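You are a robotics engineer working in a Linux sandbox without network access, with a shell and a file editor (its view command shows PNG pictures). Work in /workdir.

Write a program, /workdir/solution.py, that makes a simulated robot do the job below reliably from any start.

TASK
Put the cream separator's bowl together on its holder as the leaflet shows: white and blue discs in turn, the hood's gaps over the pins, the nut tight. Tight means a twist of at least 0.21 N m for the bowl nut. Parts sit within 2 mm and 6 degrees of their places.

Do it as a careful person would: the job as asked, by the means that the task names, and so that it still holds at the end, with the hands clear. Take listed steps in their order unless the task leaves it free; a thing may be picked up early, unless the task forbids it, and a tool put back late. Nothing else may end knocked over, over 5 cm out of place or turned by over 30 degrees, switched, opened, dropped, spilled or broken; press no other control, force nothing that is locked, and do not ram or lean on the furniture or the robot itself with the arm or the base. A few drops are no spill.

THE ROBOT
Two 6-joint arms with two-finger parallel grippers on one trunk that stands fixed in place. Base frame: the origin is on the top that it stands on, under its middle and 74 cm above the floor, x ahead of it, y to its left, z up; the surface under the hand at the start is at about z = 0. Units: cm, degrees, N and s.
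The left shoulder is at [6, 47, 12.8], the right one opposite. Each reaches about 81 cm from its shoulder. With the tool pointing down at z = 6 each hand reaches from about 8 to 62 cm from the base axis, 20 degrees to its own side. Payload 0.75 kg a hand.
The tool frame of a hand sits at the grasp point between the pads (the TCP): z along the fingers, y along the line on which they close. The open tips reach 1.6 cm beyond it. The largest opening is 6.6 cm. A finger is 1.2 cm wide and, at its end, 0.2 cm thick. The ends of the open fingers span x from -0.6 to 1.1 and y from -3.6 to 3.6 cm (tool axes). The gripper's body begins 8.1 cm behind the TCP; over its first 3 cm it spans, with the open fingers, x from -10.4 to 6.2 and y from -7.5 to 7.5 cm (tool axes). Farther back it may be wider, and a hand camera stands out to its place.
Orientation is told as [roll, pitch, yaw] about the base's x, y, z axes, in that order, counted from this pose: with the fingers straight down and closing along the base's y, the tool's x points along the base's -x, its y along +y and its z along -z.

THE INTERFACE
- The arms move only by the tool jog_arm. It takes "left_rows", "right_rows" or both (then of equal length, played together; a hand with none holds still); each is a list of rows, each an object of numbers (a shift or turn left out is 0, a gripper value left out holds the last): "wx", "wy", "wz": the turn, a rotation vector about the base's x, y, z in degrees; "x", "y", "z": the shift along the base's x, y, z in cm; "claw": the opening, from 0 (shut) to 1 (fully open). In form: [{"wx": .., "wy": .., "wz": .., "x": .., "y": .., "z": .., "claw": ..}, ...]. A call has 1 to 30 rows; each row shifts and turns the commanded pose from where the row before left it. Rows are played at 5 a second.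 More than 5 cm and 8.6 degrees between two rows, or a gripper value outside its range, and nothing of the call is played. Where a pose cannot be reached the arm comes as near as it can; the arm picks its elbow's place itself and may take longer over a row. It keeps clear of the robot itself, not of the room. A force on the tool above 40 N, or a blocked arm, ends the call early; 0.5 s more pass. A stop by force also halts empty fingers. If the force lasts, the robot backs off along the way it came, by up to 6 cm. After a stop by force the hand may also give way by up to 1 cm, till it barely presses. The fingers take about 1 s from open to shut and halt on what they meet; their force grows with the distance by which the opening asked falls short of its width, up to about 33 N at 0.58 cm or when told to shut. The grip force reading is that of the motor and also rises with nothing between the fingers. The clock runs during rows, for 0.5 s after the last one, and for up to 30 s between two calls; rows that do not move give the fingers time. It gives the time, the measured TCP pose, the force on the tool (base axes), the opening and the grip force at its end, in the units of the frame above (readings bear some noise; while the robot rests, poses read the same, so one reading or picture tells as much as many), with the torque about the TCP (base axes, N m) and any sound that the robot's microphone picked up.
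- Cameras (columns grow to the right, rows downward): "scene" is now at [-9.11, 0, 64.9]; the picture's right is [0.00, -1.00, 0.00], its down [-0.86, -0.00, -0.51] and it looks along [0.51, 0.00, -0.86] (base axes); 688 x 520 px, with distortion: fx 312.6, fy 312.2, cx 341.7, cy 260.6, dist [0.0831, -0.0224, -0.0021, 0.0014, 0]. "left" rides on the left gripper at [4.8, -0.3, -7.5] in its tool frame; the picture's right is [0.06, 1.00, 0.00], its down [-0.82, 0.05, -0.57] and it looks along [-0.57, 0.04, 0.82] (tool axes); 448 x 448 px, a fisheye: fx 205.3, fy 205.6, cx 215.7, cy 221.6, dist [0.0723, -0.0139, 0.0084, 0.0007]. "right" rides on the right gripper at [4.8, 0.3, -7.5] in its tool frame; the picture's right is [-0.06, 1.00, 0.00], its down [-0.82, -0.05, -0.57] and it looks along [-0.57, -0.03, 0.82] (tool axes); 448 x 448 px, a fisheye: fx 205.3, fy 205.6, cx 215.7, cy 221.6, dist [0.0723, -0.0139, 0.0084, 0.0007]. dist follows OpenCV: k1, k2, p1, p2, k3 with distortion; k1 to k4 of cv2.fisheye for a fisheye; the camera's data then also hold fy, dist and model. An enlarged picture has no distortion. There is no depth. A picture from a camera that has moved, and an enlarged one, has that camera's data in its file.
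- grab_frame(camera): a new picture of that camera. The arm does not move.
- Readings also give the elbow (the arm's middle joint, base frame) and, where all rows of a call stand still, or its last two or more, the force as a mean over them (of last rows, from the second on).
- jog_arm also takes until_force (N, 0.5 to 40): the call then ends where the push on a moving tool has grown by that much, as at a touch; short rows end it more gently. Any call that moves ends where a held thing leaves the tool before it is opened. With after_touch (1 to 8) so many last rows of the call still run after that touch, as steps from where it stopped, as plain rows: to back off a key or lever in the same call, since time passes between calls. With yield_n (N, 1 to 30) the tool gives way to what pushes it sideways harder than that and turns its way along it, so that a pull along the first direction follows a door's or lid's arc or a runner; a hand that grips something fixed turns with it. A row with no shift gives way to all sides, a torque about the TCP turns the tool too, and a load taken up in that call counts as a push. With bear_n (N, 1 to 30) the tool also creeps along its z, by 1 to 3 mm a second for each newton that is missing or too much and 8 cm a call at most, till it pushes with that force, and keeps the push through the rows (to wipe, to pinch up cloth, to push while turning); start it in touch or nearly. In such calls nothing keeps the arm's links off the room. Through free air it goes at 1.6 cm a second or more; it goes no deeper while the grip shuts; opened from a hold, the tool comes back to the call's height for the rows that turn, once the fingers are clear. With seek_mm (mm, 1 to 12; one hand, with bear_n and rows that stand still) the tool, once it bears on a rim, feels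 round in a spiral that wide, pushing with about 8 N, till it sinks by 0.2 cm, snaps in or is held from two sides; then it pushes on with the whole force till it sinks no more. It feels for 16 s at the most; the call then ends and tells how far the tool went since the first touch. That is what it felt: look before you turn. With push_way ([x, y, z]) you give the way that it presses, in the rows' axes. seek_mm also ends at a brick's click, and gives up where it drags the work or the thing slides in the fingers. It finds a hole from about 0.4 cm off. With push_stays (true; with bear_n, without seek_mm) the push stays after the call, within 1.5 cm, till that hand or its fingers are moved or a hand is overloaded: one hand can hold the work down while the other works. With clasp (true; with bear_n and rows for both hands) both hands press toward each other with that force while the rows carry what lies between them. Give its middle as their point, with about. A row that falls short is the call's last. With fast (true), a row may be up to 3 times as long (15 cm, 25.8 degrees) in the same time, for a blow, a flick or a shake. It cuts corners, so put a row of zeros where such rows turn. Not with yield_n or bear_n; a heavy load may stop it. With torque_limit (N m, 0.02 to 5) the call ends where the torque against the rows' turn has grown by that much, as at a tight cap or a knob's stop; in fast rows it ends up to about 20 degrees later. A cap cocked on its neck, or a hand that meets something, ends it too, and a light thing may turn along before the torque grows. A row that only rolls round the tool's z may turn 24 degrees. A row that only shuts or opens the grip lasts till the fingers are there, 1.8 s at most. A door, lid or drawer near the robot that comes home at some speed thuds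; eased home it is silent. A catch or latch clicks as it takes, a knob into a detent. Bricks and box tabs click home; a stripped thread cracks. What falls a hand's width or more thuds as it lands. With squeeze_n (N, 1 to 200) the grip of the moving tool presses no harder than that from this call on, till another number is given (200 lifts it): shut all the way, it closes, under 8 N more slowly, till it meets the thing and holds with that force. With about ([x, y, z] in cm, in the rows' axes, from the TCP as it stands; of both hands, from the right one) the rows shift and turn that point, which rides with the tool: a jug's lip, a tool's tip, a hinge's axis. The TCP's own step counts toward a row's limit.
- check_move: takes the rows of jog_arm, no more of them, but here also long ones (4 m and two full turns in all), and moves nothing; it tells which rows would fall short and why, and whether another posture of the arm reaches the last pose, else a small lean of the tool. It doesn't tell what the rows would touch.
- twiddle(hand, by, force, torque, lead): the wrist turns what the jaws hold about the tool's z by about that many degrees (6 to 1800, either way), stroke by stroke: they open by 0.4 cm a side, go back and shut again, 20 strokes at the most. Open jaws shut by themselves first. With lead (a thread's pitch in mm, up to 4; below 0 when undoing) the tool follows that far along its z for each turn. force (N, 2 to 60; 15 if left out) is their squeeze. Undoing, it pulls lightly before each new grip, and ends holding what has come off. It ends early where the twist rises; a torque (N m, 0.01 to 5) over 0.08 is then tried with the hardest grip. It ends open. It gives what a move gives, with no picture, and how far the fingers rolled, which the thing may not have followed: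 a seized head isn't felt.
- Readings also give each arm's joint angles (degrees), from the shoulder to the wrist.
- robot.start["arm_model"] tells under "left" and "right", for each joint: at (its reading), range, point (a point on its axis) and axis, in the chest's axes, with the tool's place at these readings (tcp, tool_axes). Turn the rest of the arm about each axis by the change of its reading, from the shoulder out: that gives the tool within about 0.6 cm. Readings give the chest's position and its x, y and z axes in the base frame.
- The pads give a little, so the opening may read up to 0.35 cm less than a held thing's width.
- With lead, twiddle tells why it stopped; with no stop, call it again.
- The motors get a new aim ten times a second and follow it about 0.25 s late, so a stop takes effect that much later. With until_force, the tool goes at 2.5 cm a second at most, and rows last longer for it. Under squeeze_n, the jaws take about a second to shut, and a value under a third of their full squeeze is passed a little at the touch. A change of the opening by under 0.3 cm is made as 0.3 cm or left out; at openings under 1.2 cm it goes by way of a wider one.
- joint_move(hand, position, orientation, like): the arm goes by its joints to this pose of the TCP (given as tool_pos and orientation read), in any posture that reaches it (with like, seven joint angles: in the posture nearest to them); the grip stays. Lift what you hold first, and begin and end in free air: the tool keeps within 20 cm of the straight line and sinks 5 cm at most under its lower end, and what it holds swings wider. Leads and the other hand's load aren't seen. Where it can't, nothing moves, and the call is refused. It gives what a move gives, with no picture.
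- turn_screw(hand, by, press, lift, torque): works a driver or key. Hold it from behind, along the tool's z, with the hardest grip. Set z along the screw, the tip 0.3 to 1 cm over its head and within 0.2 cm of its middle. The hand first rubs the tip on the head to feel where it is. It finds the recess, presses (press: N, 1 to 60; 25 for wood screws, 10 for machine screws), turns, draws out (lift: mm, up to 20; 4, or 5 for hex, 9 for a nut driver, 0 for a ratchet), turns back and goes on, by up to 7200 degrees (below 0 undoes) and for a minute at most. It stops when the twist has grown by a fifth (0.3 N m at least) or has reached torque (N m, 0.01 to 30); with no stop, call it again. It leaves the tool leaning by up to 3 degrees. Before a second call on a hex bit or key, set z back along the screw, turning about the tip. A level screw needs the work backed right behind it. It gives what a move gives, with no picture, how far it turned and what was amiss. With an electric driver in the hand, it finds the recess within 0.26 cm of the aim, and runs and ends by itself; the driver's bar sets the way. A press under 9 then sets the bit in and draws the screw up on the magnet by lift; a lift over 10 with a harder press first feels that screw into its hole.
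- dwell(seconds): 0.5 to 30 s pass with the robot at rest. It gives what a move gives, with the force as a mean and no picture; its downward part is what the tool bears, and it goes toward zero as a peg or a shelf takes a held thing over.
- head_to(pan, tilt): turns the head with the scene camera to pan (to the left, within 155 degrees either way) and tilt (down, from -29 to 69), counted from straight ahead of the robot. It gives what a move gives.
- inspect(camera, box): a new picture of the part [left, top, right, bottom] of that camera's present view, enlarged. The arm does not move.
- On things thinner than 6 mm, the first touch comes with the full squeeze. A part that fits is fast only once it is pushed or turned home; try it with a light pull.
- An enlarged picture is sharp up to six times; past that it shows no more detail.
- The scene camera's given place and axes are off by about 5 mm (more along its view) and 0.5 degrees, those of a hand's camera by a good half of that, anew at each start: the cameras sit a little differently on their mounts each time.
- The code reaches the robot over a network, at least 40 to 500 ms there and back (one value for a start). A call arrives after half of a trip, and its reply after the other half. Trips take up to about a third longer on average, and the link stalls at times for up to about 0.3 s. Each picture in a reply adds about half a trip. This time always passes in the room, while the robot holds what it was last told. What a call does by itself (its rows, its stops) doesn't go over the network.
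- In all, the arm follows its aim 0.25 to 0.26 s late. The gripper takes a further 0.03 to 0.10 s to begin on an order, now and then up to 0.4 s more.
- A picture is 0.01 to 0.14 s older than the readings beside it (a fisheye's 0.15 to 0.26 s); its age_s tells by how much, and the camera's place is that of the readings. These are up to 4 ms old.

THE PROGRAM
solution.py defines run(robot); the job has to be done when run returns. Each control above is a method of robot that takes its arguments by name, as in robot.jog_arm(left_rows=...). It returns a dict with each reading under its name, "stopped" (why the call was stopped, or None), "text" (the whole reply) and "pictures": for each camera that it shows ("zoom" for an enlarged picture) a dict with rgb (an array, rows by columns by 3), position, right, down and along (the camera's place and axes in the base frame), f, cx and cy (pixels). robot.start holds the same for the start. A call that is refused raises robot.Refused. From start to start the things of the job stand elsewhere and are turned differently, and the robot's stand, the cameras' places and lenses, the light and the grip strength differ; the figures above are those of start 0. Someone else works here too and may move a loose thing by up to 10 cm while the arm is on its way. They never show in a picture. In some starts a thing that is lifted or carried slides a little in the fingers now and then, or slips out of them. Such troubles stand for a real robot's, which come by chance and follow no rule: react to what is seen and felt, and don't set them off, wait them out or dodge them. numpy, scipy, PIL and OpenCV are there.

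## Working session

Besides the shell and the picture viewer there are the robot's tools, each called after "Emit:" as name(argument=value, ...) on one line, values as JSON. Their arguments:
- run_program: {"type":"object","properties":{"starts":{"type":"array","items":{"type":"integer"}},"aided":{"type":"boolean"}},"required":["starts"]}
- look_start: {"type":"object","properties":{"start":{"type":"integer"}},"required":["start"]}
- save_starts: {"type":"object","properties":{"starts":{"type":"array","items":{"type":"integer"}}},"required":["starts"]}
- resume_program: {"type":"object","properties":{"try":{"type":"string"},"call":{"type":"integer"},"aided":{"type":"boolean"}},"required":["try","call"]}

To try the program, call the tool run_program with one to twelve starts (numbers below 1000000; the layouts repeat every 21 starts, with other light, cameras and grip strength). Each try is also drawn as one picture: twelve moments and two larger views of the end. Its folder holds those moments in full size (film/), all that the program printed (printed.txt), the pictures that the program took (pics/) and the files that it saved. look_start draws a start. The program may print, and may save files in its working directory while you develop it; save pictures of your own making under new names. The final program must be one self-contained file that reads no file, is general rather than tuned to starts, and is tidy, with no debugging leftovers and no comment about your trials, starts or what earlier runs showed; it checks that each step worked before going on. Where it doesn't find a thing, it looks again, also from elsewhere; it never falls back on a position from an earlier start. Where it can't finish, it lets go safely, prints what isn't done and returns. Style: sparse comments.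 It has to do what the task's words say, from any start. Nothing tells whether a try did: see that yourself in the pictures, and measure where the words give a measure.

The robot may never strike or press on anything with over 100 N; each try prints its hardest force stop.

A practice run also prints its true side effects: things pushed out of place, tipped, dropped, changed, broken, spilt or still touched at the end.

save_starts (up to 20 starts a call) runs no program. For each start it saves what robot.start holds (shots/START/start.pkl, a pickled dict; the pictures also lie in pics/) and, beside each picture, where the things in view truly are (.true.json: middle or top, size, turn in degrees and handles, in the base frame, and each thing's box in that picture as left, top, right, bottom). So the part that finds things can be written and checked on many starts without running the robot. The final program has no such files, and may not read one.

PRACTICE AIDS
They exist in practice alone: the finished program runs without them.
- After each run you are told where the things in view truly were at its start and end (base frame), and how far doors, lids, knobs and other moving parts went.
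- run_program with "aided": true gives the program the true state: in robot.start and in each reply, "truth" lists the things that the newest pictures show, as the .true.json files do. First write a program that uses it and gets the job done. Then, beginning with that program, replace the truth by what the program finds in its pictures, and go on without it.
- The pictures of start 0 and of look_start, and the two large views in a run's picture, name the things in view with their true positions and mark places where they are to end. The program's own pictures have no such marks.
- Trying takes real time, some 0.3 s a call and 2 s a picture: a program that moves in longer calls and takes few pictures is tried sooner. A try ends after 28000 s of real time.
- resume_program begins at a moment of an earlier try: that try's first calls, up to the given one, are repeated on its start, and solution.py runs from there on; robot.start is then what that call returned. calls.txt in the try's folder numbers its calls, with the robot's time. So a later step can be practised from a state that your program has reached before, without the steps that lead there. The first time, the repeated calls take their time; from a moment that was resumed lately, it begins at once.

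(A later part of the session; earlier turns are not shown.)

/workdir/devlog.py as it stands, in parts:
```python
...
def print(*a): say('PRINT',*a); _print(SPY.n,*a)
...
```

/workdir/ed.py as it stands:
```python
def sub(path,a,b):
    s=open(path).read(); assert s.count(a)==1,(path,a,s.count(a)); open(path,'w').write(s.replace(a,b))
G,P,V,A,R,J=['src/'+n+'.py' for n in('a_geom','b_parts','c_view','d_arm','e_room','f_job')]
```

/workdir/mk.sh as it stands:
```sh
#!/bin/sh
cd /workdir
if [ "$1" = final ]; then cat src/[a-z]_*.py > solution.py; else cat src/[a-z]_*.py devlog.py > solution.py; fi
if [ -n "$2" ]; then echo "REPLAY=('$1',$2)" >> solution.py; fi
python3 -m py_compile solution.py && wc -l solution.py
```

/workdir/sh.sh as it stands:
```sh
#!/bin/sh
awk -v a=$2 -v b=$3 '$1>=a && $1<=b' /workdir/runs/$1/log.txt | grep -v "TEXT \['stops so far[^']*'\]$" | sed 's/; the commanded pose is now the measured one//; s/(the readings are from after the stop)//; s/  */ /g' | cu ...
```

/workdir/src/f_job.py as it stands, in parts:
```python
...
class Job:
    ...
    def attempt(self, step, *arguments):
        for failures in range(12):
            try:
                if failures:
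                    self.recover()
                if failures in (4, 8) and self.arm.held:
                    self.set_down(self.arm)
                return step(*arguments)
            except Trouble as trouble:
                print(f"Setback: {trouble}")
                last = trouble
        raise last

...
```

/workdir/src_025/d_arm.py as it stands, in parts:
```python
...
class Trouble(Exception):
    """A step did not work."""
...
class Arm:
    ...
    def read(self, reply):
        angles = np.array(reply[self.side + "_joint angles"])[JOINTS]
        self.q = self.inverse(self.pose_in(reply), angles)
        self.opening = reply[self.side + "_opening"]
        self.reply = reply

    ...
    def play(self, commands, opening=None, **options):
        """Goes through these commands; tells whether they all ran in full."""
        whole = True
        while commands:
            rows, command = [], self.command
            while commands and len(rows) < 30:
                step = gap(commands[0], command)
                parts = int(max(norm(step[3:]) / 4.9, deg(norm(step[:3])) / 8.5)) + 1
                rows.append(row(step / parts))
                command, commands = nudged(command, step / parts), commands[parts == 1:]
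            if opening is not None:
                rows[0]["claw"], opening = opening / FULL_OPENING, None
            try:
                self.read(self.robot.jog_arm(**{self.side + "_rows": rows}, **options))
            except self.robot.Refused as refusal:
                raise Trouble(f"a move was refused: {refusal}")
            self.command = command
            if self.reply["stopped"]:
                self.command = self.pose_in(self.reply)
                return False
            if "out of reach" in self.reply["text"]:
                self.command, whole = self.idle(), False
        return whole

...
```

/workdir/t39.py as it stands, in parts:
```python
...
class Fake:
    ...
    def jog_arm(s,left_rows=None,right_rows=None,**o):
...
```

Emit:
run_program(starts=[121,86,87,91,93,115,116,99,101,105,89,97], aided=true)

```text
start 121: the program ran to its end; ended at 928 s after 598 calls; force stops 0; side effects: none; picture: runs/025_start121/film.png
truly, at the start (base frame, cm): bowl base middle [31.2, 36.3, 5.3], turned -116.0 degrees; sealing ring middle [19.0, -56.5, 1.5], turned -68.0 degrees; distributor cone middle [38.2, 9.9, 2.9], turned -82.0 degrees; white disc middle [15.3, 3.0, 3.0], turned -96.0 degrees; blue disc middle [22.4, -42.2, 3.0], turned -93.0 degrees; white disc middle [24.5, 2.1, 3.0], turned -96.0 degrees; blue disc middle [16.3, 12.2, 3.0], turned -96.0 degrees; white disc middle [22.8, -33.0, 3.0], turned -93.0 degrees; blue disc middle [32.4, -24.3, 3.0], turned -93.0 degrees; white disc middle [23.2, -23.8, 3.0], turned -93.0 degrees; blue disc middle [17.2, 21.3, 3.0], turned -96.0 degrees; white disc middle [25.4, 11.2, 3.0], turned -96.0 degrees; red top disc middle [32.0, -33.5, 3.7], turned -93.0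 degrees; bowl hood middle [31.5, -48.3, 4.5], turned -94.0 degrees; bowl nut middle [44.5, -35.8, 0.7], turned -89.0 degrees; drying board middle [20.8, 11.7, 2.3], turned -96.0 degrees
truly, at the end (base frame, cm): bowl base middle [21.5, -10.0, 6.7], turned -93.0 degrees; sealing ring middle [21.6, -10.0, 3.4], turned 26.0 degrees; distributor cone middle [21.5, -10.1, 6.4], turned -130.0 degrees; white disc middle [21.6, -10.1, 6.6], turned -113.0 degrees; blue disc middle [21.6, -10.0, 5.6], turned -51.0 degrees; white disc middle [21.5, -10.1, 4.6], turned -61.0 degrees; blue disc middle [21.6, -10.1, 6.3], turned -92.0 degrees; white disc middle [21.6, -10.1, 5.9], turned -68.0 degrees; blue disc middle [21.5, -10.1, 4.9], turned -70.0 degrees; white disc middle [21.6, -10.1, 5.2], turned -101.0 degrees; blue disc middle [21.6, -10.1, 7.0], turned -72.0 degrees; red top disc middle [21.6, -10.0, 8.4], turned -59.0 degrees; bowl hood middle [21.6, -10.0, 7.2], turned 86.0 degrees; bowl nut middle [21.5, -10.0, 11.4], turned -45.0 degrees; ring rest middle [19.0, -56.5, 0.7], turned -67.0 degrees; drying board middle [27.4, -33.2, 2.3], turned -93.0 degrees
end: 598 calls 928s cpu 83

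start 86: the program ran to its end; ended at 1083 s after 650 calls; force stops 0; side effects: none; picture: runs/025_start86/film.png
truly, at the start (base frame, cm): bowl base middle [14.4, 30.0, 5.5], turned 121.0 degrees; sealing ring middle [27.5, -51.9, 1.5], turned -88.0 degrees; distributor cone middle [13.3, 8.2, 2.9], turned -16.0 degrees; white disc middle [28.2, 8.8, 3.0], turned -86.0 degrees; blue disc middle [20.6, -36.9, 3.0], turned -87.0 degrees; white disc middle [37.4, 9.3, 3.0], turned -86.0 degrees; blue disc middle [27.6, 18.0, 3.0], turned -86.0 degrees; white disc middle [20.1, -27.7, 3.0], turned -87.0 degrees; blue disc middle [28.8, -18.1, 3.0], turned -87.0 degrees; white disc middle [19.6, -18.6, 3.0], turned -87.0 degrees; blue disc middle [27.1, 27.1, 3.0], turned -86.0 degrees; white disc middle [36.8, 18.5, 3.0], turned -86.0 degrees; red top disc middle [29.3, -27.3, 3.7], turned -87.0 degrees; bowl hood middle [41.2, -25.3, 3.6], turned -166.0 degrees; bowl nut middle [42.8, -42.6, 0.7], turned 74.0 degrees; drying board middle [32.2, 18.2, 2.3], turned -86.0 degrees
truly, at the end (base frame, cm): bowl base middle [26.5, -5.0, 6.7], turned 87.0 degrees; sealing ring middle [26.5, -5.0, 3.4], turned -19.0 degrees; distributor cone middle [26.5, -4.9, 6.4], turned -35.0 degrees; white disc middle [26.5, -5.0, 5.9], turned -86.0 degrees; blue disc middle [26.5, -5.0, 5.6], turned 173.0 degrees; white disc middle [26.5, -4.9, 6.6], turned -95.0 degrees; blue disc middle [26.5, -4.9, 6.3], turned -108.0 degrees; white disc middle [26.5, -4.9, 5.2], turned -87.0 degrees; blue disc middle [26.5, -5.0, 4.9], turned -86.0 degrees; white disc middle [26.4, -5.0, 4.6], turned -85.0 degrees; blue disc middle [26.5, -4.9, 7.0], turned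 -99.0 degrees; white disc middle [26.5, -5.0, 7.3], turned -120.0 degrees; red top disc middle [26.5, -4.9, 8.4], turned -69.0 degrees; bowl hood middle [26.6, -4.9, 7.2], turned -94.0 degrees; bowl nut middle [26.5, -5.0, 11.4], turned 73.0 degrees; ring rest middle [27.3, -51.9, 0.7], turned -90.0 degrees
end: 650 calls 1083s cpu 90

start 87: the program ran to its end; ended at 1407 s after 755 calls; force stops 0; side effects: none; picture: runs/025_start87/film.png
truly, at the start (base frame, cm): bowl base middle [24.0, 53.7, 5.3], turned -178.0 degrees; sealing ring middle [19.8, -39.4, 1.5], turned -118.0 degrees; distributor cone middle [41.1, 41.2, 3.4], turned 152.0 degrees; white disc middle [25.9, 17.7, 3.0], turned -100.0 degrees; blue disc middle [23.8, -24.8, 3.0], turned -93.0 degrees; white disc middle [34.9, 16.2, 3.0], turned -100.0 degrees; blue disc middle [27.4, 26.8, 3.0], turned -100.0 degrees; white disc middle [24.3, -15.6, 3.0], turned -93.0 degrees; blue disc middle [33.9, -6.8, 3.0], turned -93.0 degrees; white disc middle [24.7, -6.4, 3.0], turned -93.0 degrees; blue disc middle [29.0, 35.9, 3.0], turned -100.0 degrees; white disc middle [36.5, 25.2, 3.0], turned -100.0 degrees; red top disc middle [33.4, -16.0, 3.7], turned -93.0 degrees; bowl hood middle [37.8, -27.9, 4.3], turned -79.0 degrees; bowl nut middle [47.3, -36.3, 0.7], turned -22.0 degrees; ring rest middle [19.8, -39.4, 0.7], turned -118.0 degrees
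truly, at the end (base frame, cm): bowl base middle [26.5, 5.0, 6.7], turned 87.0 degrees; bowl hood middle [26.5, 5.0, 7.2], turned 87.0 degrees; bowl nut middle [26.5, 5.0, 11.4], turned -43.0 degrees; bowl rest middle [26.7, 47.5, 1.0], turned -88.0 degrees; ring rest middle [19.9, -39.5, 0.7], turned -118.0 degrees; drying board middle [31.9, 26.0, 2.3], turned -100.0 degrees
462 Setback: the right arm was stopped: stopped in row 6 (right hand): the held thing left the tool; the commanded pose is now the measured one
475 Setback: the hood is not in its seat
end: 755 calls 1407s cpu 378

start 91: the program ran to its end; ended at 983 s after 629 calls; force stops 0; side effects: none; picture: runs/025_start91/film.png
truly, at the start (base frame, cm): bowl base middle [21.9, 47.4, 5.5], turned -24.0 degrees; sealing ring middle [27.9, -47.7, 1.5], turned -95.0 degrees; distributor cone middle [43.3, 28.4, 2.9], turned -30.0 degrees; white disc middle [18.2, 14.6, 3.0], turned -95.0 degrees; blue disc middle [25.5, -31.9, 3.0], turned -90.0 degrees; white disc middle [27.3, 13.8, 3.0], turned -95.0 degrees; blue disc middle [19.0, 23.7, 3.0], turned -95.0 degrees; white disc middle [25.5, -22.7, 3.0], turned -90.0 degrees; blue disc middle [34.8, -13.6, 3.0], turned -90.0 degrees; white disc middle [25.6, -13.5, 3.0], turned -90.0 degrees; blue disc middle [19.8, 32.9, 3.0], turned -95.0 degrees; white disc middle [28.1, 22.9, 3.0], turned -95.0 degrees; red top disc middle [34.7, -22.8, 3.7], turned -90.0 degrees; bowl hood middle [49.8, -41.4, 3.6], turned -100.0 degrees; bowl nut middle [48.2, -11.8, 0.7], turned -93.0 degrees; ring rest middle [27.9, -47.7, 0.7], turned -95.0 degrees
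truly, at the end (base frame, cm): bowl base middle [26.5, 0.0, 6.7], turned -93.0 degrees; sealing ring middle [26.5, 0.0, 3.4], turned -33.0 degrees; distributor cone middle [26.5, 0.0, 6.4], turned -68.0 degrees; white disc middle [26.5, 0.1, 5.2], turned -91.0 degrees; blue disc middle [26.5, 0.0, 7.0], turned -53.0 degrees; white disc middle [26.6, 0.1, 4.6], turned -112.0 degrees; blue disc middle [26.6, 0.1, 4.9], turned -100.0 degrees; white disc middle [26.5, 0.0, 7.3], turned -74.0 degrees; blue disc middle [26.6, 0.0, 6.3], turned -145.0 degrees; white disc middle [26.6, 0.1, 6.6], turned -84.0 degrees; blue disc middle [26.6, 0.1, 5.6], turned -134.0 degrees; white disc middle [26.6, 0.1, 5.9], turned -122.0 degrees; red top disc middle [26.6, 0.0, 8.4], turned -67.0 degrees; bowl hood middle [26.5, 0.1, 7.2], turned -93.0 degrees; bowl nut middle [26.5, 0.0, 11.4], turned -103.0 degrees; ring rest middle [27.9, -47.7, 0.7], turned -95.0 degrees
end: 629 calls 983s cpu 83

start 93: the program ran to its end; ended at 1076 s after 676 calls; force stops 0; side effects: none; picture: runs/025_start93/film.png
truly, at the start (base frame, cm): bowl base middle [26.3, 44.3, 5.3], turned -5.0 degrees; sealing ring middle [30.9, -54.9, 1.5], turned -60.0 degrees; distributor cone middle [43.7, 14.4, 2.9], turned -88.0 degrees; white disc middle [15.6, 4.0, 3.0], turned -102.0 degrees; blue disc middle [21.0, -41.9, 3.0], turned -90.0 degrees; white disc middle [24.6, 2.0, 3.0], turned -102.0 degrees; blue disc middle [17.5, 13.0, 3.0], turned -102.0 degrees; white disc middle [21.0, -32.7, 3.0], turned -90.0 degrees; blue disc middle [30.2, -23.5, 3.0], turned -90.0 degrees; white disc middle [21.0, -23.5, 3.0], turned -90.0 degrees; blue disc middle [19.5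, 22.0, 3.0], turned -102.0 degrees; white disc middle [26.5, 11.0, 3.0], turned -102.0 degrees; red top disc middle [30.2, -32.7, 3.7], turned -90.0 degrees; bowl hood middle [33.4, -11.6, 3.6], turned 7.0 degrees; leaflet middle [53.4, -14.7, 13.3], turned -77.0 degrees; drying board middle [22.0, 12.0, 2.3], turned -102.0 degrees
truly, at the end (base frame, cm): bowl base middle [21.5, -10.0, 6.7], turned -93.0 degrees; bowl hood middle [21.5, -9.9, 7.2], turned 88.0 degrees; bowl nut middle [21.5, -10.0, 11.4], turned 76.0 degrees; ring rest middle [30.7, -55.4, 0.7], turned -60.0 degrees; drying board middle [25.6, -32.7, 2.3], turned -90.0 degrees; bowl rest middle [21.5, 33.0, 1.0], turned -90.0 degrees; scrap tray middle [28.0, 90.0, 1.4], turned -90.0 degrees
end: 676 calls 1076s cpu 108

start 115: the program ran to its end; ended at 1128 s after 646 calls; force stops 0; side effects: none; picture: runs/025_start115/film.png
truly, at the start (base frame, cm): bowl base middle [17.4, 55.6, 5.3], turned -113.0 degrees; sealing ring middle [39.1, -37.5, 1.5], turned -111.0 degrees; distributor cone middle [36.7, 43.5, 3.4], turned -144.0 degrees; white disc middle [28.4, 17.0, 3.0], turned -84.0 degrees; blue disc middle [25.8, -25.7, 3.0], turned -90.0 degrees; white disc middle [37.6, 18.0, 3.0], turned -84.0 degrees; blue disc middle [27.4, 26.1, 3.0], turned -84.0 degrees; white disc middle [25.8, -16.5, 3.0], turned -90.0 degrees; blue disc middle [34.9, -7.3, 3.0], turned -90.0 degrees; white disc middle [25.7, -7.3, 3.0], turned -90.0 degrees; blue disc middle [26.4, 35.3, 3.0], turned -84.0 degrees; white disc middle [36.5, 27.2, 3.0], turned -84.0 degrees; red top disc middle [35.0, -16.5, 3.7], turned -90.0 degrees; bowl hood middle [46.5, -18.5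, 3.6], turned -61.0 degrees; bowl nut middle [14.8, -33.0, 0.7], turned 153.0 degrees; ring rest middle [39.1, -37.5, 0.7], turned -111.0 degrees
truly, at the end (base frame, cm): bowl base middle [26.5, 5.0, 6.7], turned 87.0 degrees; bowl hood middle [26.5, 5.0, 7.2], turned -93.0 degrees; bowl nut middle [26.5, 5.0, 11.4], turned -102.0 degrees; bowl rest middle [26.5, 48.0, 1.0], turned -90.0 degrees; ring rest middle [39.0, -37.2, 0.7], turned -111.0 degrees; drying board middle [32.0, 26.6, 2.3], turned -84.0 degrees
end: 646 calls 1128s cpu 87

start 116: the program ran to its end; ended at 1050 s after 643 calls; force stops 0; side effects: none; picture: runs/025_start116/film.png
truly, at the start (base frame, cm): bowl base middle [12.3, 35.0, 5.2], turned -112.0 degrees; sealing ring middle [18.9, -56.5, 1.5], turned -105.0 degrees; distributor cone middle [35.0, 32.0, 2.9], turned -25.0 degrees; white disc middle [24.7, 1.7, 3.0], turned -99.0 degrees; blue disc middle [25.6, -41.7, 3.0], turned -77.0 degrees; white disc middle [33.8, 0.3, 3.0], turned -99.0 degrees; blue disc middle [26.1, 10.8, 3.0], turned -99.0 degrees; white disc middle [23.5, -32.7, 3.0], turned -77.0 degrees; blue disc middle [30.3, -21.7, 3.0], turned -77.0 degrees; white disc middle [21.4, -23.8, 3.0], turned -77.0 degrees; blue disc middle [27.5, 19.9, 3.0], turned -99.0 degrees; white disc middle [35.2, 9.4, 3.0], turned -99.0 degrees; red top disc middle [32.4, -30.6, 3.7], turned -77.0 degrees; bowl hood middle [31.6, -60.0, 3.6], turned -77.0 degrees; bowl nut middle [40.5, -54.4, 0.7], turned 175.0 degrees; drying board middle [30.7, 10.1, 2.3], turned -99.0 degrees
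truly, at the end (base frame, cm): bowl base middle [21.5, -10.0, 6.7], turned 87.0 degrees; sealing ring middle [21.5, -10.0, 3.4], turned -1.0 degrees; distributor cone middle [21.4, -10.0, 6.4], turned -103.0 degrees; white disc middle [21.5, -10.0, 4.6], turned -85.0 degrees; blue disc middle [21.4, -10.0, 5.6], turned -55.0 degrees; white disc middle [21.5, -10.0, 6.6], turned -83.0 degrees; blue disc middle [21.5, -10.0, 6.3], turned -95.0 degrees; white disc middle [21.4, -10.0, 5.9], turned -55.0 degrees; blue disc middle [21.4, -10.0, 4.9], turned -1.0 degrees; white disc middle [21.4, -10.0, 5.2], turned -85.0 degrees; blue disc middle [21.5, -10.0, 7.0], turned -134.0 degrees; white disc middle [21.5, -10.0, 7.3], turned -144.0 degrees; red top disc middle [21.5, -10.0, 8.4], turned -42.0 degrees; bowl hood middle [21.5, -9.9, 7.2], turned 88.0 degrees; bowl nut middle [21.5, -10.0, 11.4], turned -164.0 degrees; ring rest middle [18.8, -56.5, 0.7], turned -105.0 degrees
end: 643 calls 1050s cpu 86

start 99: the program ran to its end; ended at 1009 s after 665 calls; force stops 0; side effects: none; picture: runs/025_start99/film.png
truly, at the start (base frame, cm): bowl base middle [25.7, 58.7, 5.3], turned 32.0 degrees; sealing ring middle [13.0, -32.4, 1.5], turned -100.0 degrees; distributor cone middle [51.9, 30.5, 2.9], turned 74.0 degrees; white disc middle [19.5, 17.6, 3.0], turned -94.0 degrees; blue disc middle [26.0, -26.9, 3.0], turned -90.0 degrees; white disc middle [28.7, 17.0, 3.0], turned -94.0 degrees; blue disc middle [20.2, 26.7, 3.0], turned -94.0 degrees; white disc middle [26.0, -17.7, 3.0], turned -90.0 degrees; blue disc middle [35.2, -8.5, 3.0], turned -90.0 degrees; white disc middle [26.0, -8.5, 3.0], turned -90.0 degrees;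 blue disc middle [20.8, 35.9, 3.0], turned -94.0 degrees; white disc middle [29.3, 26.1, 3.0], turned -94.0 degrees; red top disc middle [35.2, -17.7, 3.7], turned -90.0 degrees; bowl hood middle [43.6, -33.5, 3.6], turned 26.0 degrees; bowl nut middle [15.7, -19.7, 0.7], turned 69.0 degrees; drying board middle [30.6, -17.7, 2.3], turned -90.0 degrees
truly, at the end (base frame, cm): bowl base middle [26.5, 5.0, 6.7], turned -93.0 degrees; bowl hood middle [26.4, 5.1, 7.2], turned 86.0 degrees; bowl nut middle [26.5, 5.0, 11.4], turned 18.0 degrees; bowl rest middle [26.5, 48.0, 1.0], turned -90.0 degrees; ring rest middle [13.0, -32.5, 0.7], turned -100.0 degrees; drying board middle [24.7, 26.4, 2.3], turned -94.0 degrees; drying board middle [30.6, -17.7, 2.3], turned -90.0 degrees
end: 665 calls 1008s cpu 88

start 101: the program ran to its end; ended at 953 s after 592 calls; force stops 0; side effects: none; picture: runs/025_start101/film.png
truly, at the start (base frame, cm): bowl base middle [30.0, 48.9, 5.3], turned 35.0 degrees; sealing ring middle [25.0, -47.7, 1.5], turned -115.0 degrees; distributor cone middle [44.5, 35.2, 3.6], turned -160.0 degrees; white disc middle [31.6, 12.6, 3.0], turned -99.0 degrees; blue disc middle [24.8, -30.4, 3.0], turned -91.0 degrees; white disc middle [40.7, 11.3, 3.0], turned -99.0 degrees; blue disc middle [33.0, 21.7, 3.0], turned -99.0 degrees; white disc middle [25.0, -21.2, 3.0], turned -91.0 degrees; blue disc middle [34.4, -12.1, 3.0], turned -91.0 degrees; white disc middle [25.2, -12.0, 3.0], turned -91.0 degrees; blue disc middle [34.3, 30.8, 3.0], turned -99.0 degrees; white disc middle [42.1, 20.4, 3.0], turned -99.0 degrees; red top disc middle [34.2, -21.3, 3.7], turned -91.0 degrees; bowl hood middle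 [50.0, -32.2, 3.6], turned 33.0 degrees; bowl nut middle [36.9, -41.6, 0.7], turned 68.0 degrees; drying board middle [29.6, -21.3, 2.3], turned -91.0 degrees
truly, at the end (base frame, cm): bowl base middle [26.5, 0.0, 6.7], turned -93.0 degrees; bowl hood middle [26.6, 0.0, 7.2], turned 88.0 degrees; bowl nut middle [26.5, 0.0, 11.4], turned 74.0 degrees; ring rest middle [24.9, -47.6, 0.7], turned -115.0 degrees; bowl rest middle [26.5, 43.0, 1.0], turned -90.0 degrees; drying board middle [29.6, -21.3, 2.3], turned -91.0 degrees; drying board middle [37.6, 21.1, 2.3], turned -99.0 degrees
end: 592 calls 953s cpu 82

start 105: the program ran to its end; ended at 1216 s after 700 calls; force stops 0; side effects: none; picture: runs/025_start105/film.png
truly, at the start (base frame, cm): bowl base middle [3.8, 29.4, 5.3], turned 47.0 degrees; sealing ring middle [27.7, -47.7, 1.5], turned -79.0 degrees; distributor cone middle [42.8, 36.9, 2.9], turned -19.0 degrees; white disc middle [26.8, 7.3, 3.0], turned -101.0 degrees; blue disc middle [21.0, -36.2, 3.0], turned -94.0 degrees; white disc middle [35.8, 5.5, 3.0], turned -101.0 degrees; blue disc middle [28.5, 16.3, 3.0], turned -101.0 degrees; white disc middle [21.6, -27.0, 3.0], turned -94.0 degrees; blue disc middle [31.4, -18.4, 3.0], turned -94.0 degrees; white disc middle [22.3, -17.8, 3.0], turned -94.0 degrees; blue disc middle [30.2, 25.3, 3.0], turned -101.0 degrees; white disc middle [37.5, 14.6, 3.0], turned -101.0 degrees; red top disc middle [30.8, -27.6, 3.7], turned -94.0 degrees; bowl hood middle [51.7, -38.2, 3.6], turned 53.0 degrees; bowl nut middle [39.0, -49.3, 0.7], turned 87.0 degrees; drying board middle [33.0, 15.4, 2.3], turned -101.0 degrees
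truly, at the end (base frame, cm): bowl base middle [26.5, -5.0, 6.7], turned 87.0 degrees; sealing ring middle [26.6, -5.1, 3.4], turned -16.0 degrees; distributor cone middle [26.5, -5.1, 6.4], turned -85.0 degrees; white disc middle [26.5, -5.1, 4.6], turned -113.0 degrees; blue disc middle [26.5, -5.1, 7.0], turned -103.0 degrees; white disc middle [26.5, -5.1, 5.2], turned -109.0 degrees; blue disc middle [26.6, -5.1, 4.9], turned -111.0 degrees; white disc middle [26.5, -5.1, 7.3], turned -83.0 degrees; blue disc middle [26.6, -5.1, 6.3], turned -72.0 degrees; white disc middle [26.6, -5.1, 6.6], turned -91.0 degrees; blue disc middle [26.6, -5.1, 5.6], turned -150.0 degrees; white disc middle [26.6, -5.1, 5.9], turned -129.0 degrees; red top disc middle [26.5, -5.1, 8.4], turned -71.0 degrees; bowl hood middle [26.5, -5.1, 7.2], turned 86.0 degrees; bowl nut middle [26.5, -5.0, 11.4], turned 133.0 degrees; ring rest middle [27.7, -47.8, 0.7], turned -79.0 degrees
471 Setback: the right arm was stopped: stopped in row 10 (right hand): the held thing left the tool; the commanded pose is now the measured one
484 Setback: the hood is not in its seat
end: 700 calls 1215s cpu 137

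start 89: the program ran to its end; ended at 1036 s after 698 calls; force stops 0; side effects: none; picture: runs/025_start89/film.png
truly, at the start (base frame, cm): bowl base middle [43.0, 45.5, 5.3], turned -8.0 degrees; sealing ring middle [28.4, -52.0, 1.5], turned -88.0 degrees; distributor cone middle [2.7, 29.1, 2.9], turned 1.0 degrees; white disc middle [22.2, 7.9, 3.0], turned -101.0 degrees; blue disc middle [24.0, -36.6, 3.0], turned -76.0 degrees; white disc middle [31.2, 6.1, 3.0], turned -101.0 degrees; blue disc middle [24.0, 16.9, 3.0], turned -101.0 degrees; white disc middle [21.7, -27.7, 3.0], turned -76.0 degrees; blue disc middle [28.4, -16.5, 3.0], turned -76.0 degrees; white disc middle [19.5, -18.8, 3.0], turned -76.0 degrees; blue disc middle [25.8, 25.9, 3.0], turned -101.0 degrees; white disc middle [33.0, 15.1, 3.0], turned -101.0 degrees; red top disc middle [30.6, -25.4, 3.7], turned -76.0 degrees; bowl hood middle [45.6, -54.2, 3.6], turned 134.0 degrees; bowl nut middle [49.0, -21.5, 0.7], turned -67.0 degrees; drying board middle [28.5, 16.0, 2.3], turned -101.0 degrees
truly, at the end (base frame, cm): bowl base middle [26.5, -5.0, 6.7], turned -93.0 degrees; sealing ring middle [26.5, -5.0, 3.4], turned -19.0 degrees; distributor cone middle [26.5, -5.0, 6.4], turned 33.0 degrees; blue disc middle [26.5, -5.0, 7.0], turned -55.0 degrees; white disc middle [26.6, -5.0, 5.2], turned -105.0 degrees; blue disc middle [26.5, -4.9, 4.9], turned -105.0 degrees; white disc middle [26.5, -5.0, 7.3], turned -75.0 degrees; blue disc middle [26.5, -5.0, 6.3], turned -74.0 degrees; white disc middle [26.5, -5.0, 6.6], turned -93.0 degrees; blue disc middle [26.6, -5.0, 5.6], turned -117.0 degrees; white disc middle [26.5, -5.0, 5.9],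 turned -124.0 degrees; red top disc middle [26.6, -4.9, 8.4], turned -54.0 degrees; bowl hood middle [26.6, -4.9, 7.2], turned -93.0 degrees; bowl nut middle [26.5, -5.0, 11.4], turned -46.0 degrees; ring rest middle [28.2, -52.0, 0.7], turned -91.0 degrees; bowl rest middle [26.5, 38.0, 1.0], turned -90.0 degrees
end: 698 calls 1036s cpu 89

start 97: the program ran to its end; ended at 1072 s after 706 calls; force stops 0; side effects: none; picture: runs/025_start97/film.png
truly, at the start (base frame, cm): bowl base middle [40.7, 36.8, 5.3], turned -124.0 degrees; sealing ring middle [27.0, -57.3, 1.5], turned -115.0 degrees; distributor cone middle [37.4, 15.1, 2.9], turned -137.0 degrees; white disc middle [15.8, 3.0, 3.0], turned -87.0 degrees; blue disc middle [21.6, -41.5, 3.0], turned -84.0 degrees; white disc middle [25.0, 3.4, 3.0], turned -87.0 degrees; blue disc middle [15.3, 12.1, 3.0], turned -87.0 degrees; white disc middle [20.7, -32.4, 3.0], turned -84.0 degrees; blue disc middle [28.9, -22.3, 3.0], turned -84.0 degrees; white disc middle [19.7, -23.2, 3.0], turned -84.0 degrees; blue disc middle [14.9, 21.3, 3.0], turned -87.0 degrees; white disc middle [24.5, 12.6, 3.0], turned -87.0 degrees; red top disc middle [29.8, -31.4, 3.7], turned -84.0 degrees; bowl hood middle [40.0, -58.6, 3.6], turned -24.0 degrees; bowl nut middle [45.2, -30.7, 0.7], turned -1.0 degrees; drying board middle [19.9, 12.4, 2.3], turned -87.0 degrees
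truly, at the end (base frame, cm): bowl base middle [21.5, -10.0, 6.7], turned 88.0 degrees; sealing ring middle [21.5, -10.1, 3.4], turned -21.0 degrees; distributor cone middle [21.5, -10.0, 6.4], turned -145.0 degrees; white disc middle [21.5, -10.0, 4.6], turned -91.0 degrees; blue disc middle [21.5, -9.9, 5.6], turned -168.0 degrees; white disc middle [21.5, -9.9, 6.6], turned -85.0 degrees; blue disc middle [21.5, -9.9, 6.3], turned -93.0 degrees; white disc middle [21.5, -9.9, 5.9], turned -69.0 degrees; blue disc middle [21.5, -10.0, 4.9], turned -71.0 degrees; white disc middle [21.5, -10.0, 5.2], turned -89.0 degrees; blue disc middle [21.5, -9.9, 7.0], turned -106.0 degrees; white disc middle [21.5, -9.9, 7.3], turned -106.0 degrees; red top disc middle [21.5, -10.0, 8.4], turned -45.0 degrees; bowl hood middle [21.5, -9.9, 7.2], turned 86.0 degrees; bowl nut middle [21.5, -10.0, 11.4], turned 18.0 degrees; ring rest middle [27.0, -57.4, 0.7], turned -115.0 degrees
end: 706 calls 1072s cpu 94
```

```bash
cd /workdir; for r in runs/025_*; do echo $r; grep -E "PRINT|eased|seated False|logerr" $r/log.txt | cut -c1-170; grep -c lowered $r/log.txt; grep "roll 3 " $r/log.txt | tail -2 | cut -c1-150; done; ./sh.sh 025_start87 450 560 200 | grep -v CHECK | head -60
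```

```text
runs/025_start101
33
586 939s roll 3 twist -9 2.94 [2.1, -7.0, 0.7] [0.22, 0.08, 0.55]
587 940s roll 3 twist -12 2.96 [1.0, -4.2, 0.3] [0.26, 0.03, 0.61]
runs/025_start105
471 745s PRINT Setback: the right arm was stopped: stopped in row 10 (right hand): the held thing left the tool; the commanded pose is now the measured one
484 754s PRINT Setback: the hood is not in its seat
33
694 1201s roll 3 twist -20 2.96 [0.2, -2.3, 0.4] [0.21, -0.08, 0.54]
695 1203s roll 3 twist -23 2.96 [-0.1, -2.3, -0.2] [0.08, 0.21, 0.63]
runs/025_start115
33
640 1113s roll 3 twist -8 2.94 [-1.0, 1.6, -0.4] [0.04, -0.02, 0.53]
641 1114s roll 3 twist -11 2.97 [-2.6, 4.7, 0.2] [-0.07, -0.31, 0.57]
runs/025_start116
33
637 1037s roll 3 twist -21 2.97 [-2.2, -7.5, 0.1] [0.17, -0.06, 0.55]
638 1038s roll 3 twist -24 2.99 [-2.4, -8.1, 0.3] [0.11, -0.07, 0.54]
runs/025_start121
33
592 916s roll 3 twist -21 2.96 [0.3, -4.8, 0.7] [0.15, -0.05, 0.53]
593 917s roll 3 twist -23 2.96 [-0.4, -4.5, -0.2] [0.11, -0.01, 0.63]
runs/025_start86
33
644 1069s roll 3 twist -18 2.94 [1.1, 1.5, 0.8] [0.07, 0.05, 0.52]
645 1071s roll 3 twist -21 2.94 [-0.3, -4.1, 0.0] [0.17, -0.06, 0.63]
runs/025_start87
462 747s PRINT Setback: the right arm was stopped: stopped in row 6 (right hand): the held thing left the tool; the commanded pose is now the measured one
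475 757s PRINT Setback: the hood is not in its seat
35
749 1393s roll 3 twist -9 2.97 [-3.0, 2.5, 0.6] [-0.18, -0.1, 0.54]
750 1395s roll 3 twist -11 2.97 [-5.0, 6.0, -0.7] [-0.19, -0.1, 0.6]
runs/025_start89
36
692 1021s roll 3 twist -22 2.97 [-1.6, -4.0, 0.7] [0.11, -0.06, 0.56]
693 1023s roll 3 twist -25 3.04 [2.9, 2.5, 1.6] [-0.22, 0.13, 0.47]
runs/025_start91
34
623 969s roll 3 twist -19 2.95 [-0.4, -4.0, 0.4] [-0.09, -0.07, 0.49]
624 970s roll 3 twist -22 2.99 [-0.4, -3.5, 0.3] [0.01, -0.12, 0.56]
runs/025_start93
33
670 1064s roll 3 twist -19 2.94 [2.7, 2.1, -0.5] [0.11, 0.23, 0.51]
671 1065s roll 3 twist -21 2.94 [-1.0, -5.7, -0.1] [0.35, -0.19, 0.61]
runs/025_start97
35
700 1059s roll 3 twist -19 2.92 [0.8, -0.2, 0.5] [-0.14, 0.18, 0.53]
701 1060s roll 3 twist -22 2.92 [-1.4, -3.8, -0.8] [0.29, 0.09, 0.61]
runs/025_start99
33
659 995s roll 3 twist -9 2.96 [-2.3, 5.0, -0.6] [-0.17, -0.13, 0.53]
660 996s roll 3 twist -11 2.96 [-4.5, 6.8, -1.6] [-0.2, -0.17, 0.62]
452 706s sight 2.5 hood s0.88 L0.78 [ 37.3 -27.71 0.87] y101 t10.2 true [37.8, -27.9, 4.3] err [ 0.07 -0.1 0.12] y-79 t11
453 706s grip hood right twist 18 lean 30
457 739s sight 0.8 hood s0.85 L0.78 [ 37.08 -27.72 0.61] y101 t10.5 true [37.8, -27.9, 4.3] err [-0.12 -0.09 -0.15] y-79 t11
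461 745s claw 0.0 3.59 32.8
462 747s TEXT ['stopped in row 6 (right hand): the held thing left the tool']
462 747s picked 0.0 ('hood s0.00 L0.00 [ 37.12 -27.62 4.67] y101 t10.6 true [37.8, -27.9, 4.3] err [-0.09 -0.03 3.91] y-79 t11', array([3.33, 0.02, 6.85]))
462 747s PRINT Setback: the right arm was stopped: stopped in row 6 (right hand): the held thing left the tool
466 751s claw 5.5 5.51 0.1
475 757s survey 0 [26.71 5.3 0. ] nut 0.85 [ 47.5 -35.7 -0.1] t0 hood 0.57 [ 37.9 -27.6 0.8] t9 2
475 757s PRINT Setback: the hood is not in its seat
477 789s claw 5.5 5.51 0.0
485 790s survey 0 [26.71 5.3 0. ] nut 0.85 [ 47.5 -35.7 -0.1] t0 hood 0.57 [ 37.9 -27.6 0.7] t9 2
493 821s survey 25 [26.71 5.3 0. ] nut 0.85 [ 47.5 -35.7 -0.1] t0 hood 0.58 [ 37.5 -27.4 0.6] t9 2
501 850s survey -25 [26.71 5.3 0. ] nut 0.85 [ 47.5 -35.7 -0.1] t0 hood 0.60 [ 37.9 -27.8 1. ] t9 2
509 907s grip hood right twist 9 lean 30
512 936s sight 2.5 hood s0.27 L0.13 [ 43.43 -30.14 -0.01] y-58 t0.3 true [43.6, -29.9, 3.6] err [-0.18 -0.24 -0.01] y-80 t0
513 936s grip hood right twist -74 lean 30
516 964s sight 2.5 hood s0.89 L0.83 [ 43.18 -29.99 -0.22] y-79 t0.4 true [43.6, -29.9, 3.6] err [-0.4 -0.07 -0.22] y-80 t0
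517 964s grip hood right twist -85 lean 30
522 991s sight 0.8 hood s0.85 L0.79 [ 43.34 -29.92 -0.21] y-80 t0.3 true [43.6, -29.9, 3.6] err [-0.24 -0.01 -0.21] y-80 t0
525 995s claw 0.0 3.54 32.3
528 997s picked 3.54 ('hood s0.82 L0.82 [ 43.51 -29.72 3.55] y-79 t0.3 true [43.7, -29.7, 7.4] err [-0.17 -0.02 -0.25] y-79 t0', array([3.07, 0.01, 6.84]))
532 1009s watch#531 seen 203 sup 0.92 jump 0.3 [-0.01 -0.12 0.19] | held hood s0.79 L0.78 [27.3 5.44 14. ] y89 t0.5 true [27.1, 5.3, 17.5] err [0.17 0.12 0.1 ] y89 t1
536 1014s watch#536 seen 211 sup 0.91 jump 0.4 [ 0.05 -0.14 0.26] | held hood s0.78 L0.78 [26.79 5.24 12.39] y90 t0.4 true [26.6, 5.1, 15.9] err [0.2 0.12 0.09] y90 t1
538 1015s watch#538 seen 208 sup 0.89 jump 0.4 [ 0.03 -0.18 0.25] | held hood s0.79 L0.79 [26.66 5.23 12.34] y90 t0.1 true [26.5, 5.1, 15.8] err [0.16 0.12 0.14] y90 t1
540 1018s watch#540 seen 189 sup 0.77 jump 0.3 [ 0.06 -0.12 0.19] | held hood s0.81 L0.81 [26.55 5.31 5.53] y90 t0.2 true [26.3, 5.2, 9.1] err [0.25 0.1 0.03] y90 t1
540 1018s lowered to 5.50 0: 5.53 [1.4, 1.3, 2.0]
542 1018s watch#541 seen 188 sup 0.79 jump 0.3 [ 0.07 -0.11 0.18] | held hood s0.80 L0.81 [26.52 5.33 5.53] y90 t0.1 true [26.3, 5.2, 9.0] err [0.23 0.13 0.13] y90 t1
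547 1025s watch#547 seen 189 sup 0.82 jump 0.4 [ 0.07 -0.12 0.2 ] | held hood s0.81 L0.81 [26.59 5.27 5.51] y90 t0.2 true [26.4, 5.2, 9.0] err [0.2 0.08 0.11] y90 t0
550 1028s watch#550 seen 192 sup 0.87 jump 0.4 [ 0.05 -0.1 0.05] | held hood s0.80 L0.80 [26.69 5.43 5.43] y90 t0.4 true [26.5, 5.2, 9.1] err [ 0.18 0.2 -0.07] y90 t0
555 1033s watch#555 seen 186 sup 0.84 jump 0.3 [ 0.07 -0.11 0.21] | held hood s0.81 L0.81 [26.81 5.31 5.62] y90 t0.1 true [26.6, 5.2, 9.2] err [0.21 0.1 0.02] y90 t0
559 1037s watch#559 seen 188 sup 0.82 jump 0.3 [ 0.05 -0.1 0.15] | held hood s0.81 L0.81 [26.72 5.36 5.49] y90 t0.2 true [26.5, 5.2, 9.1] err [ 0.23 0.15 -0.01] y90 t1
```

```bash
cd /workdir && ./sh.sh 025_start105 455 530 200 | grep -v CHECK | head -30; for r in 025_start89 025_start97 025_start91; do grep "lowered" runs/$r/log.txt | tail -7; done; cat >e5.py <<'EOF'
from ed import *
sub(J,'''            except Trouble as trouble:
                print(f"Setback: {trouble}")''','''            except (Trouble, self.room.robot.Refused) as trouble:
                print(f"Setback: {trouble}")''')
sub(J,'''    except Trouble as trouble:
        print(f"Not done''','''    except Exception as trouble:
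        print(f"Not done''')
sub(J,'''    except Trouble as trouble:
        print(f"The hands''','''    except Exception as trouble:
        print(f"The hands''')
sub(A,'''            try:
                self.read(self.robot.jog_arm(**{self.side + "_rows": rows}, **options))
            except self.robot.Refused as refusal:
                raise Trouble(f"a move was refused: {refusal}")
''','''            self.read(self.robot.jog_arm(**{self.side + "_rows": rows}, **options))
''')
EOF
python3 e5.py; grep -n "except" src/*.py
```

```text
456 721s watch#456 seen 362 sup 0.87 jump 0.3 [-0.18 0.1 -0.03]
456 721s seated True top disc s0.70 L0.70 [25.83 -5.29 6.52] y25 t0.6 true [26.6, -5.1, 8.4] err [-0.78 -0.21 -0.18] y-68 t0 sup 0.8942307692307693
457 721s grip hood right twist -51 lean 40
461 730s sight 2.5 hood s0.84 L0.77 [ 51.67 -37.54 0.09] y54 t0.8 true [51.7, -38.2, 3.6] err [-0.08 0.65 0.09] y53 t0
462 730s grip hood right twist -52 lean 30
466 737s sight 0.8 hood s0.80 L0.76 [ 51.6 -37.6 0.06] y53 t0.5 true [51.7, -38.2, 3.6] err [-0.13 0.6 0.06] y53 t0
467 739s claw 0.0 3.62 32.3
470 741s picked 3.62 ('hood s0.85 L0.78 [ 51.55 -37.78 3.91] y54 t0.4 true [51.7, -38.3, 7.5] err [-0.16 0.54 0.01] y52 t0', array([ 3.23, -0.03, 6.8 ]))
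471 745s TEXT ['stopped in row 10 (right hand): the held thing left the tool']
471 745s PRINT Setback: the right arm was stopped: stopped in row 10 (right hand): the held thing left the tool
475 749s claw 5.5 5.52 0.1
484 754s survey 0 [25.75 -5.41 0. ] nut 0.93 [ 38.7 -50. 0.1] t0 hood 0.73 [ 43.3 -38.7 1.1] t1 2
484 754s PRINT Setback: the hood is not in its seat
486 788s claw 5.5 5.52 0.1
487 788s grip hood right twist 7 lean 20
490 792s sight 2.5 hood s0.34 L0.79 [ 44.18 -38.33 -0.21] y61 t1.3 true [44.5, -38.7, 3.6] err [-0.4 0.36 -0.21] y58 t0
491 792s grip hood right twist 7 lean 20
496 821s sight 0.8 hood s0.84 L0.74 [ 43.98 -38.22 -0.23] y59 t0.3 true [44.5, -38.7, 3.6] err [-0.5 0.48 -0.23] y58 t0
498 825s claw 0.0 3.58 33.0
501 827s picked 3.58 ('hood s0.75 L0.76 [ 44.02 -38.29 3.88] y58 t0.3 true [44.4, -38.7, 7.7] err [-0.36 0.42 -0.22] y58 t0', array([ 2.29, -0.01, 7.27]))
505 837s watch#504 seen 246 sup 0.89 jump 0.2 [-0.27 0.07 0.1 ] | held hood s0.78 L0.81 [25.81 -5.4 13.27] y90 t0.2 true [26.7, -5.0, 16.7] err [-0.9 -0.39 0.17] y90 t0
507 840s watch#507 seen 254 sup 0.86 jump 0.2 [-0.29 0.08 0.09] | held hood s0.83 L0.83 [25.76 -5.45 12.19] y90 t0.4 true [26.6, -5.0, 15.6] err [-0.83 -0.43 0.19] y90 t0
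509 843s watch#509 seen 210 sup 0.92 jump 0.3 [-0.14 0.01 -0.13] | held hood s0.80 L0.80 [26.14 -5.71 5.36] y90 t0.5 true [26.9, -5.3, 9.0] err [-0.78 -0.43 -0.04] y89 t0
509 843s lowered to 5.50 0: 5.36 [1.1, 0.8, 2.1]
511 843s watch#510 seen 209 sup 0.90 jump 0.3 [-0.14 0.02 -0.13] | held hood s0.78 L0.80 [26.15 -5.67 5.39] y90 t0.8 true [26.9, -5.3, 9.0] err [-0.79 -0.4 -0.01] y89 t0
514 848s watch#514 seen 191 sup 0.88 jump 0.2 [-0.08 -0.01 -0.1 ] | held hood s0.82 L0.82 [25.74 -5.46 5.46] y90 t0.4 true [26.5, -5.0, 9.1] err [-0.73 -0.45 -0.04] y90 t0
516 851s watch#516 seen 227 sup 0.84 jump 0.3 [-0.04 -0. -0.19] | held hood s0.79 L0.79 [25.85 -5.42 3.51] y90 t0.5 true [26.6, -5.0, 7.2] err [-0.77 -0.4 -0.09] y90 t0
516 851s lowered to 3.10 (0, 0, 0): 3.51 [0.7, -1.4, 9.7]
518 854s claw 5.5 5.48 0.1
520 856s watch#520 seen 226 sup 0.88 jump 0.4 [-0.14 0.04 -0.19]
425 589s lowered to 6.58 (0, 0, 0): 6.5 [0.5, 1.7, 2.3]
451 624s lowered to 7.90 0: 7.98 [0.7, 0.9, 4.3]
463 636s lowered to 6.92 (0, 0, 0): 6.88 [-0.4, 1.7, 3.7]
490 672s lowered to 7.00 (0, 0, 0): 7.04 [1.1, 1.8, 3.4]
525 727s lowered to 5.50 0: 5.29 [1.3, 0.5, 1.9]
534 736s lowered to 3.10 (0, 0, 0): 3.66 [0.0, 1.0, 8.2]
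569 778s lowered to 11.15 (0, 0, 0): 11.63 [1.1, 0.2, 8.0]
434 616s lowered to 6.92 (0, 0, 0): 7.07 [0.3, 2.2, 2.4]
458 658s lowered to 7.00 (0, 0, 0): 7.12 [-1.3, -1.2, 1.6]
491 705s lowered to 5.50 0: 5.61 [-0.1, 1.1, 2.3]
502 716s lowered to 3.10 (0, 0, 0): 4.05 [-0.4, -2.4, 8.7]
517 731s lowered to 3.10 (0, 0, 0): 4.09 [-1.1, -4.0, 15.7]
526 739s lowered to 3.10 (0, 1.5, 0): 3.59 [-1.4, -2.3, 8.9]
561 782s lowered to 11.15 (0, 0, 0): 11.54 [0.0, -2.5, 8.1]
382 568s lowered to 7.90 0: 7.9 [-0.7, 0.5, 1.9]
389 575s lowered to 6.92 (0, 0, 0): 6.71 [0.5, 1.8, 3.0]
411 607s lowered to 7.00 (0, 0, 0): 6.92 [1.1, 0.6, 2.9]
437 646s lowered to 5.50 0: 5.47 [0.6, 0.5, 1.4]
441 650s lowered to 3.10 (0, 0, 0): 4.25 [-1.0, -1.6, 11.4]
449 659s lowered to 3.10 (0, 0, 0): 3.58 [-2.3, -2.9, 11.7]
479 698s lowered to 11.15 (0, 0, 0): 11.63 [1.3, 2.6, 9.5]
src/d_arm.py:207:        except self.robot.Refused:
src/f_job.py:319:        except Trouble:
src/f_job.py:548:        except Trouble:
src/f_job.py:560:            except (Trouble, self.room.robot.Refused) as trouble:
src/f_job.py:654:    except Exception as trouble:
src/f_job.py:658:    except Exception as trouble:
```

View /workdir/runs/025_start105/film.png

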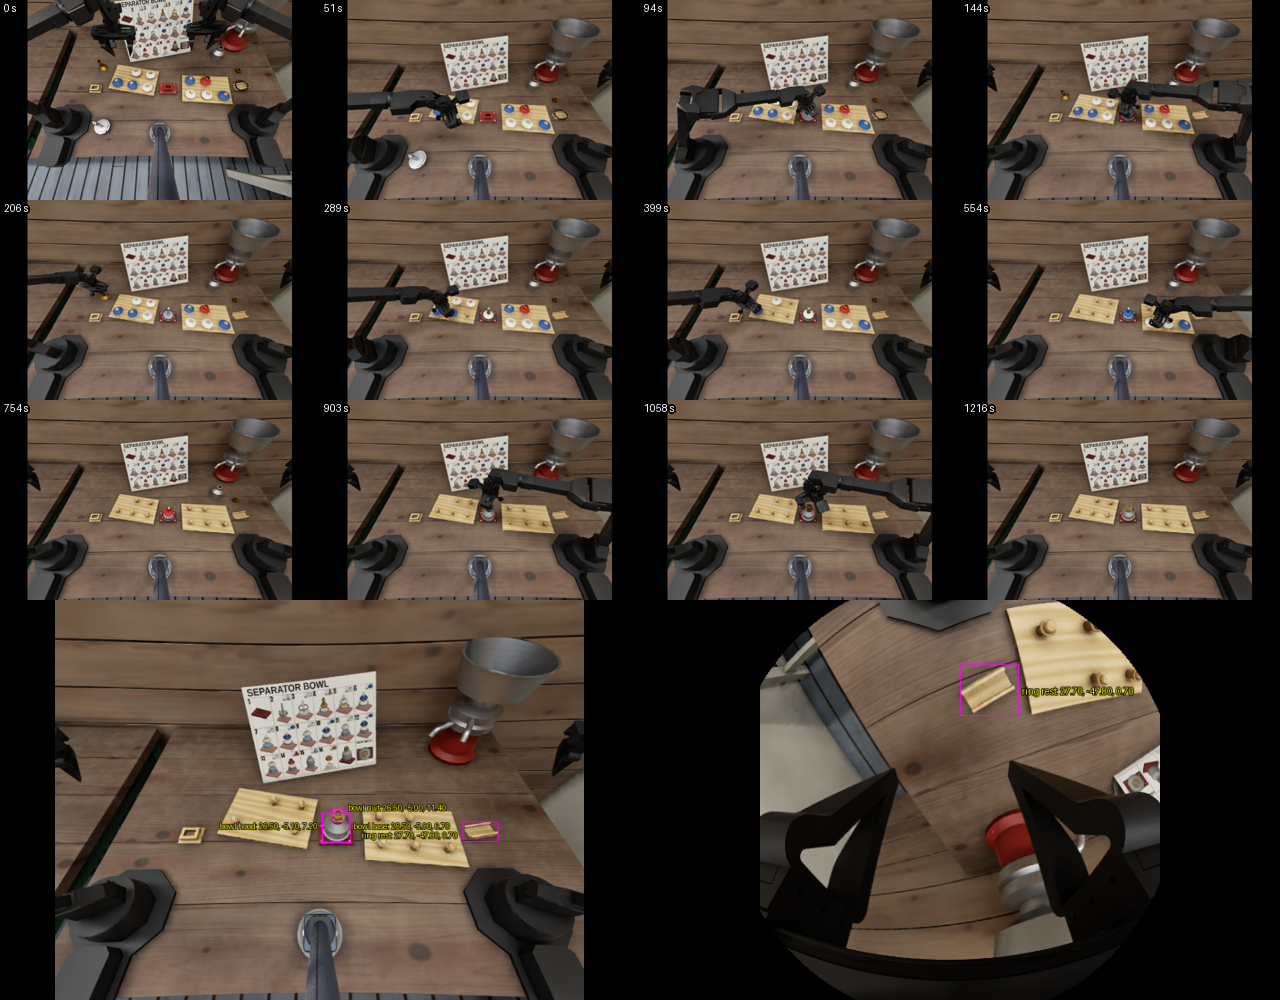

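```bash
cd /workdir && export OMP_NUM_THREADS=1 && timeout 300 python3 fake.py 3 0.05 4 | tail -3; ./mk.sh final && rm -rf src_026 && cp -r src src_026 && cp solution.py final_026.py && grep -n "open(\|pickle\|truth" solution.py
```

```text
Setback: the base is not in its seat
3 calls 292 rows 2573 cpu 24
1876 solution.py
```

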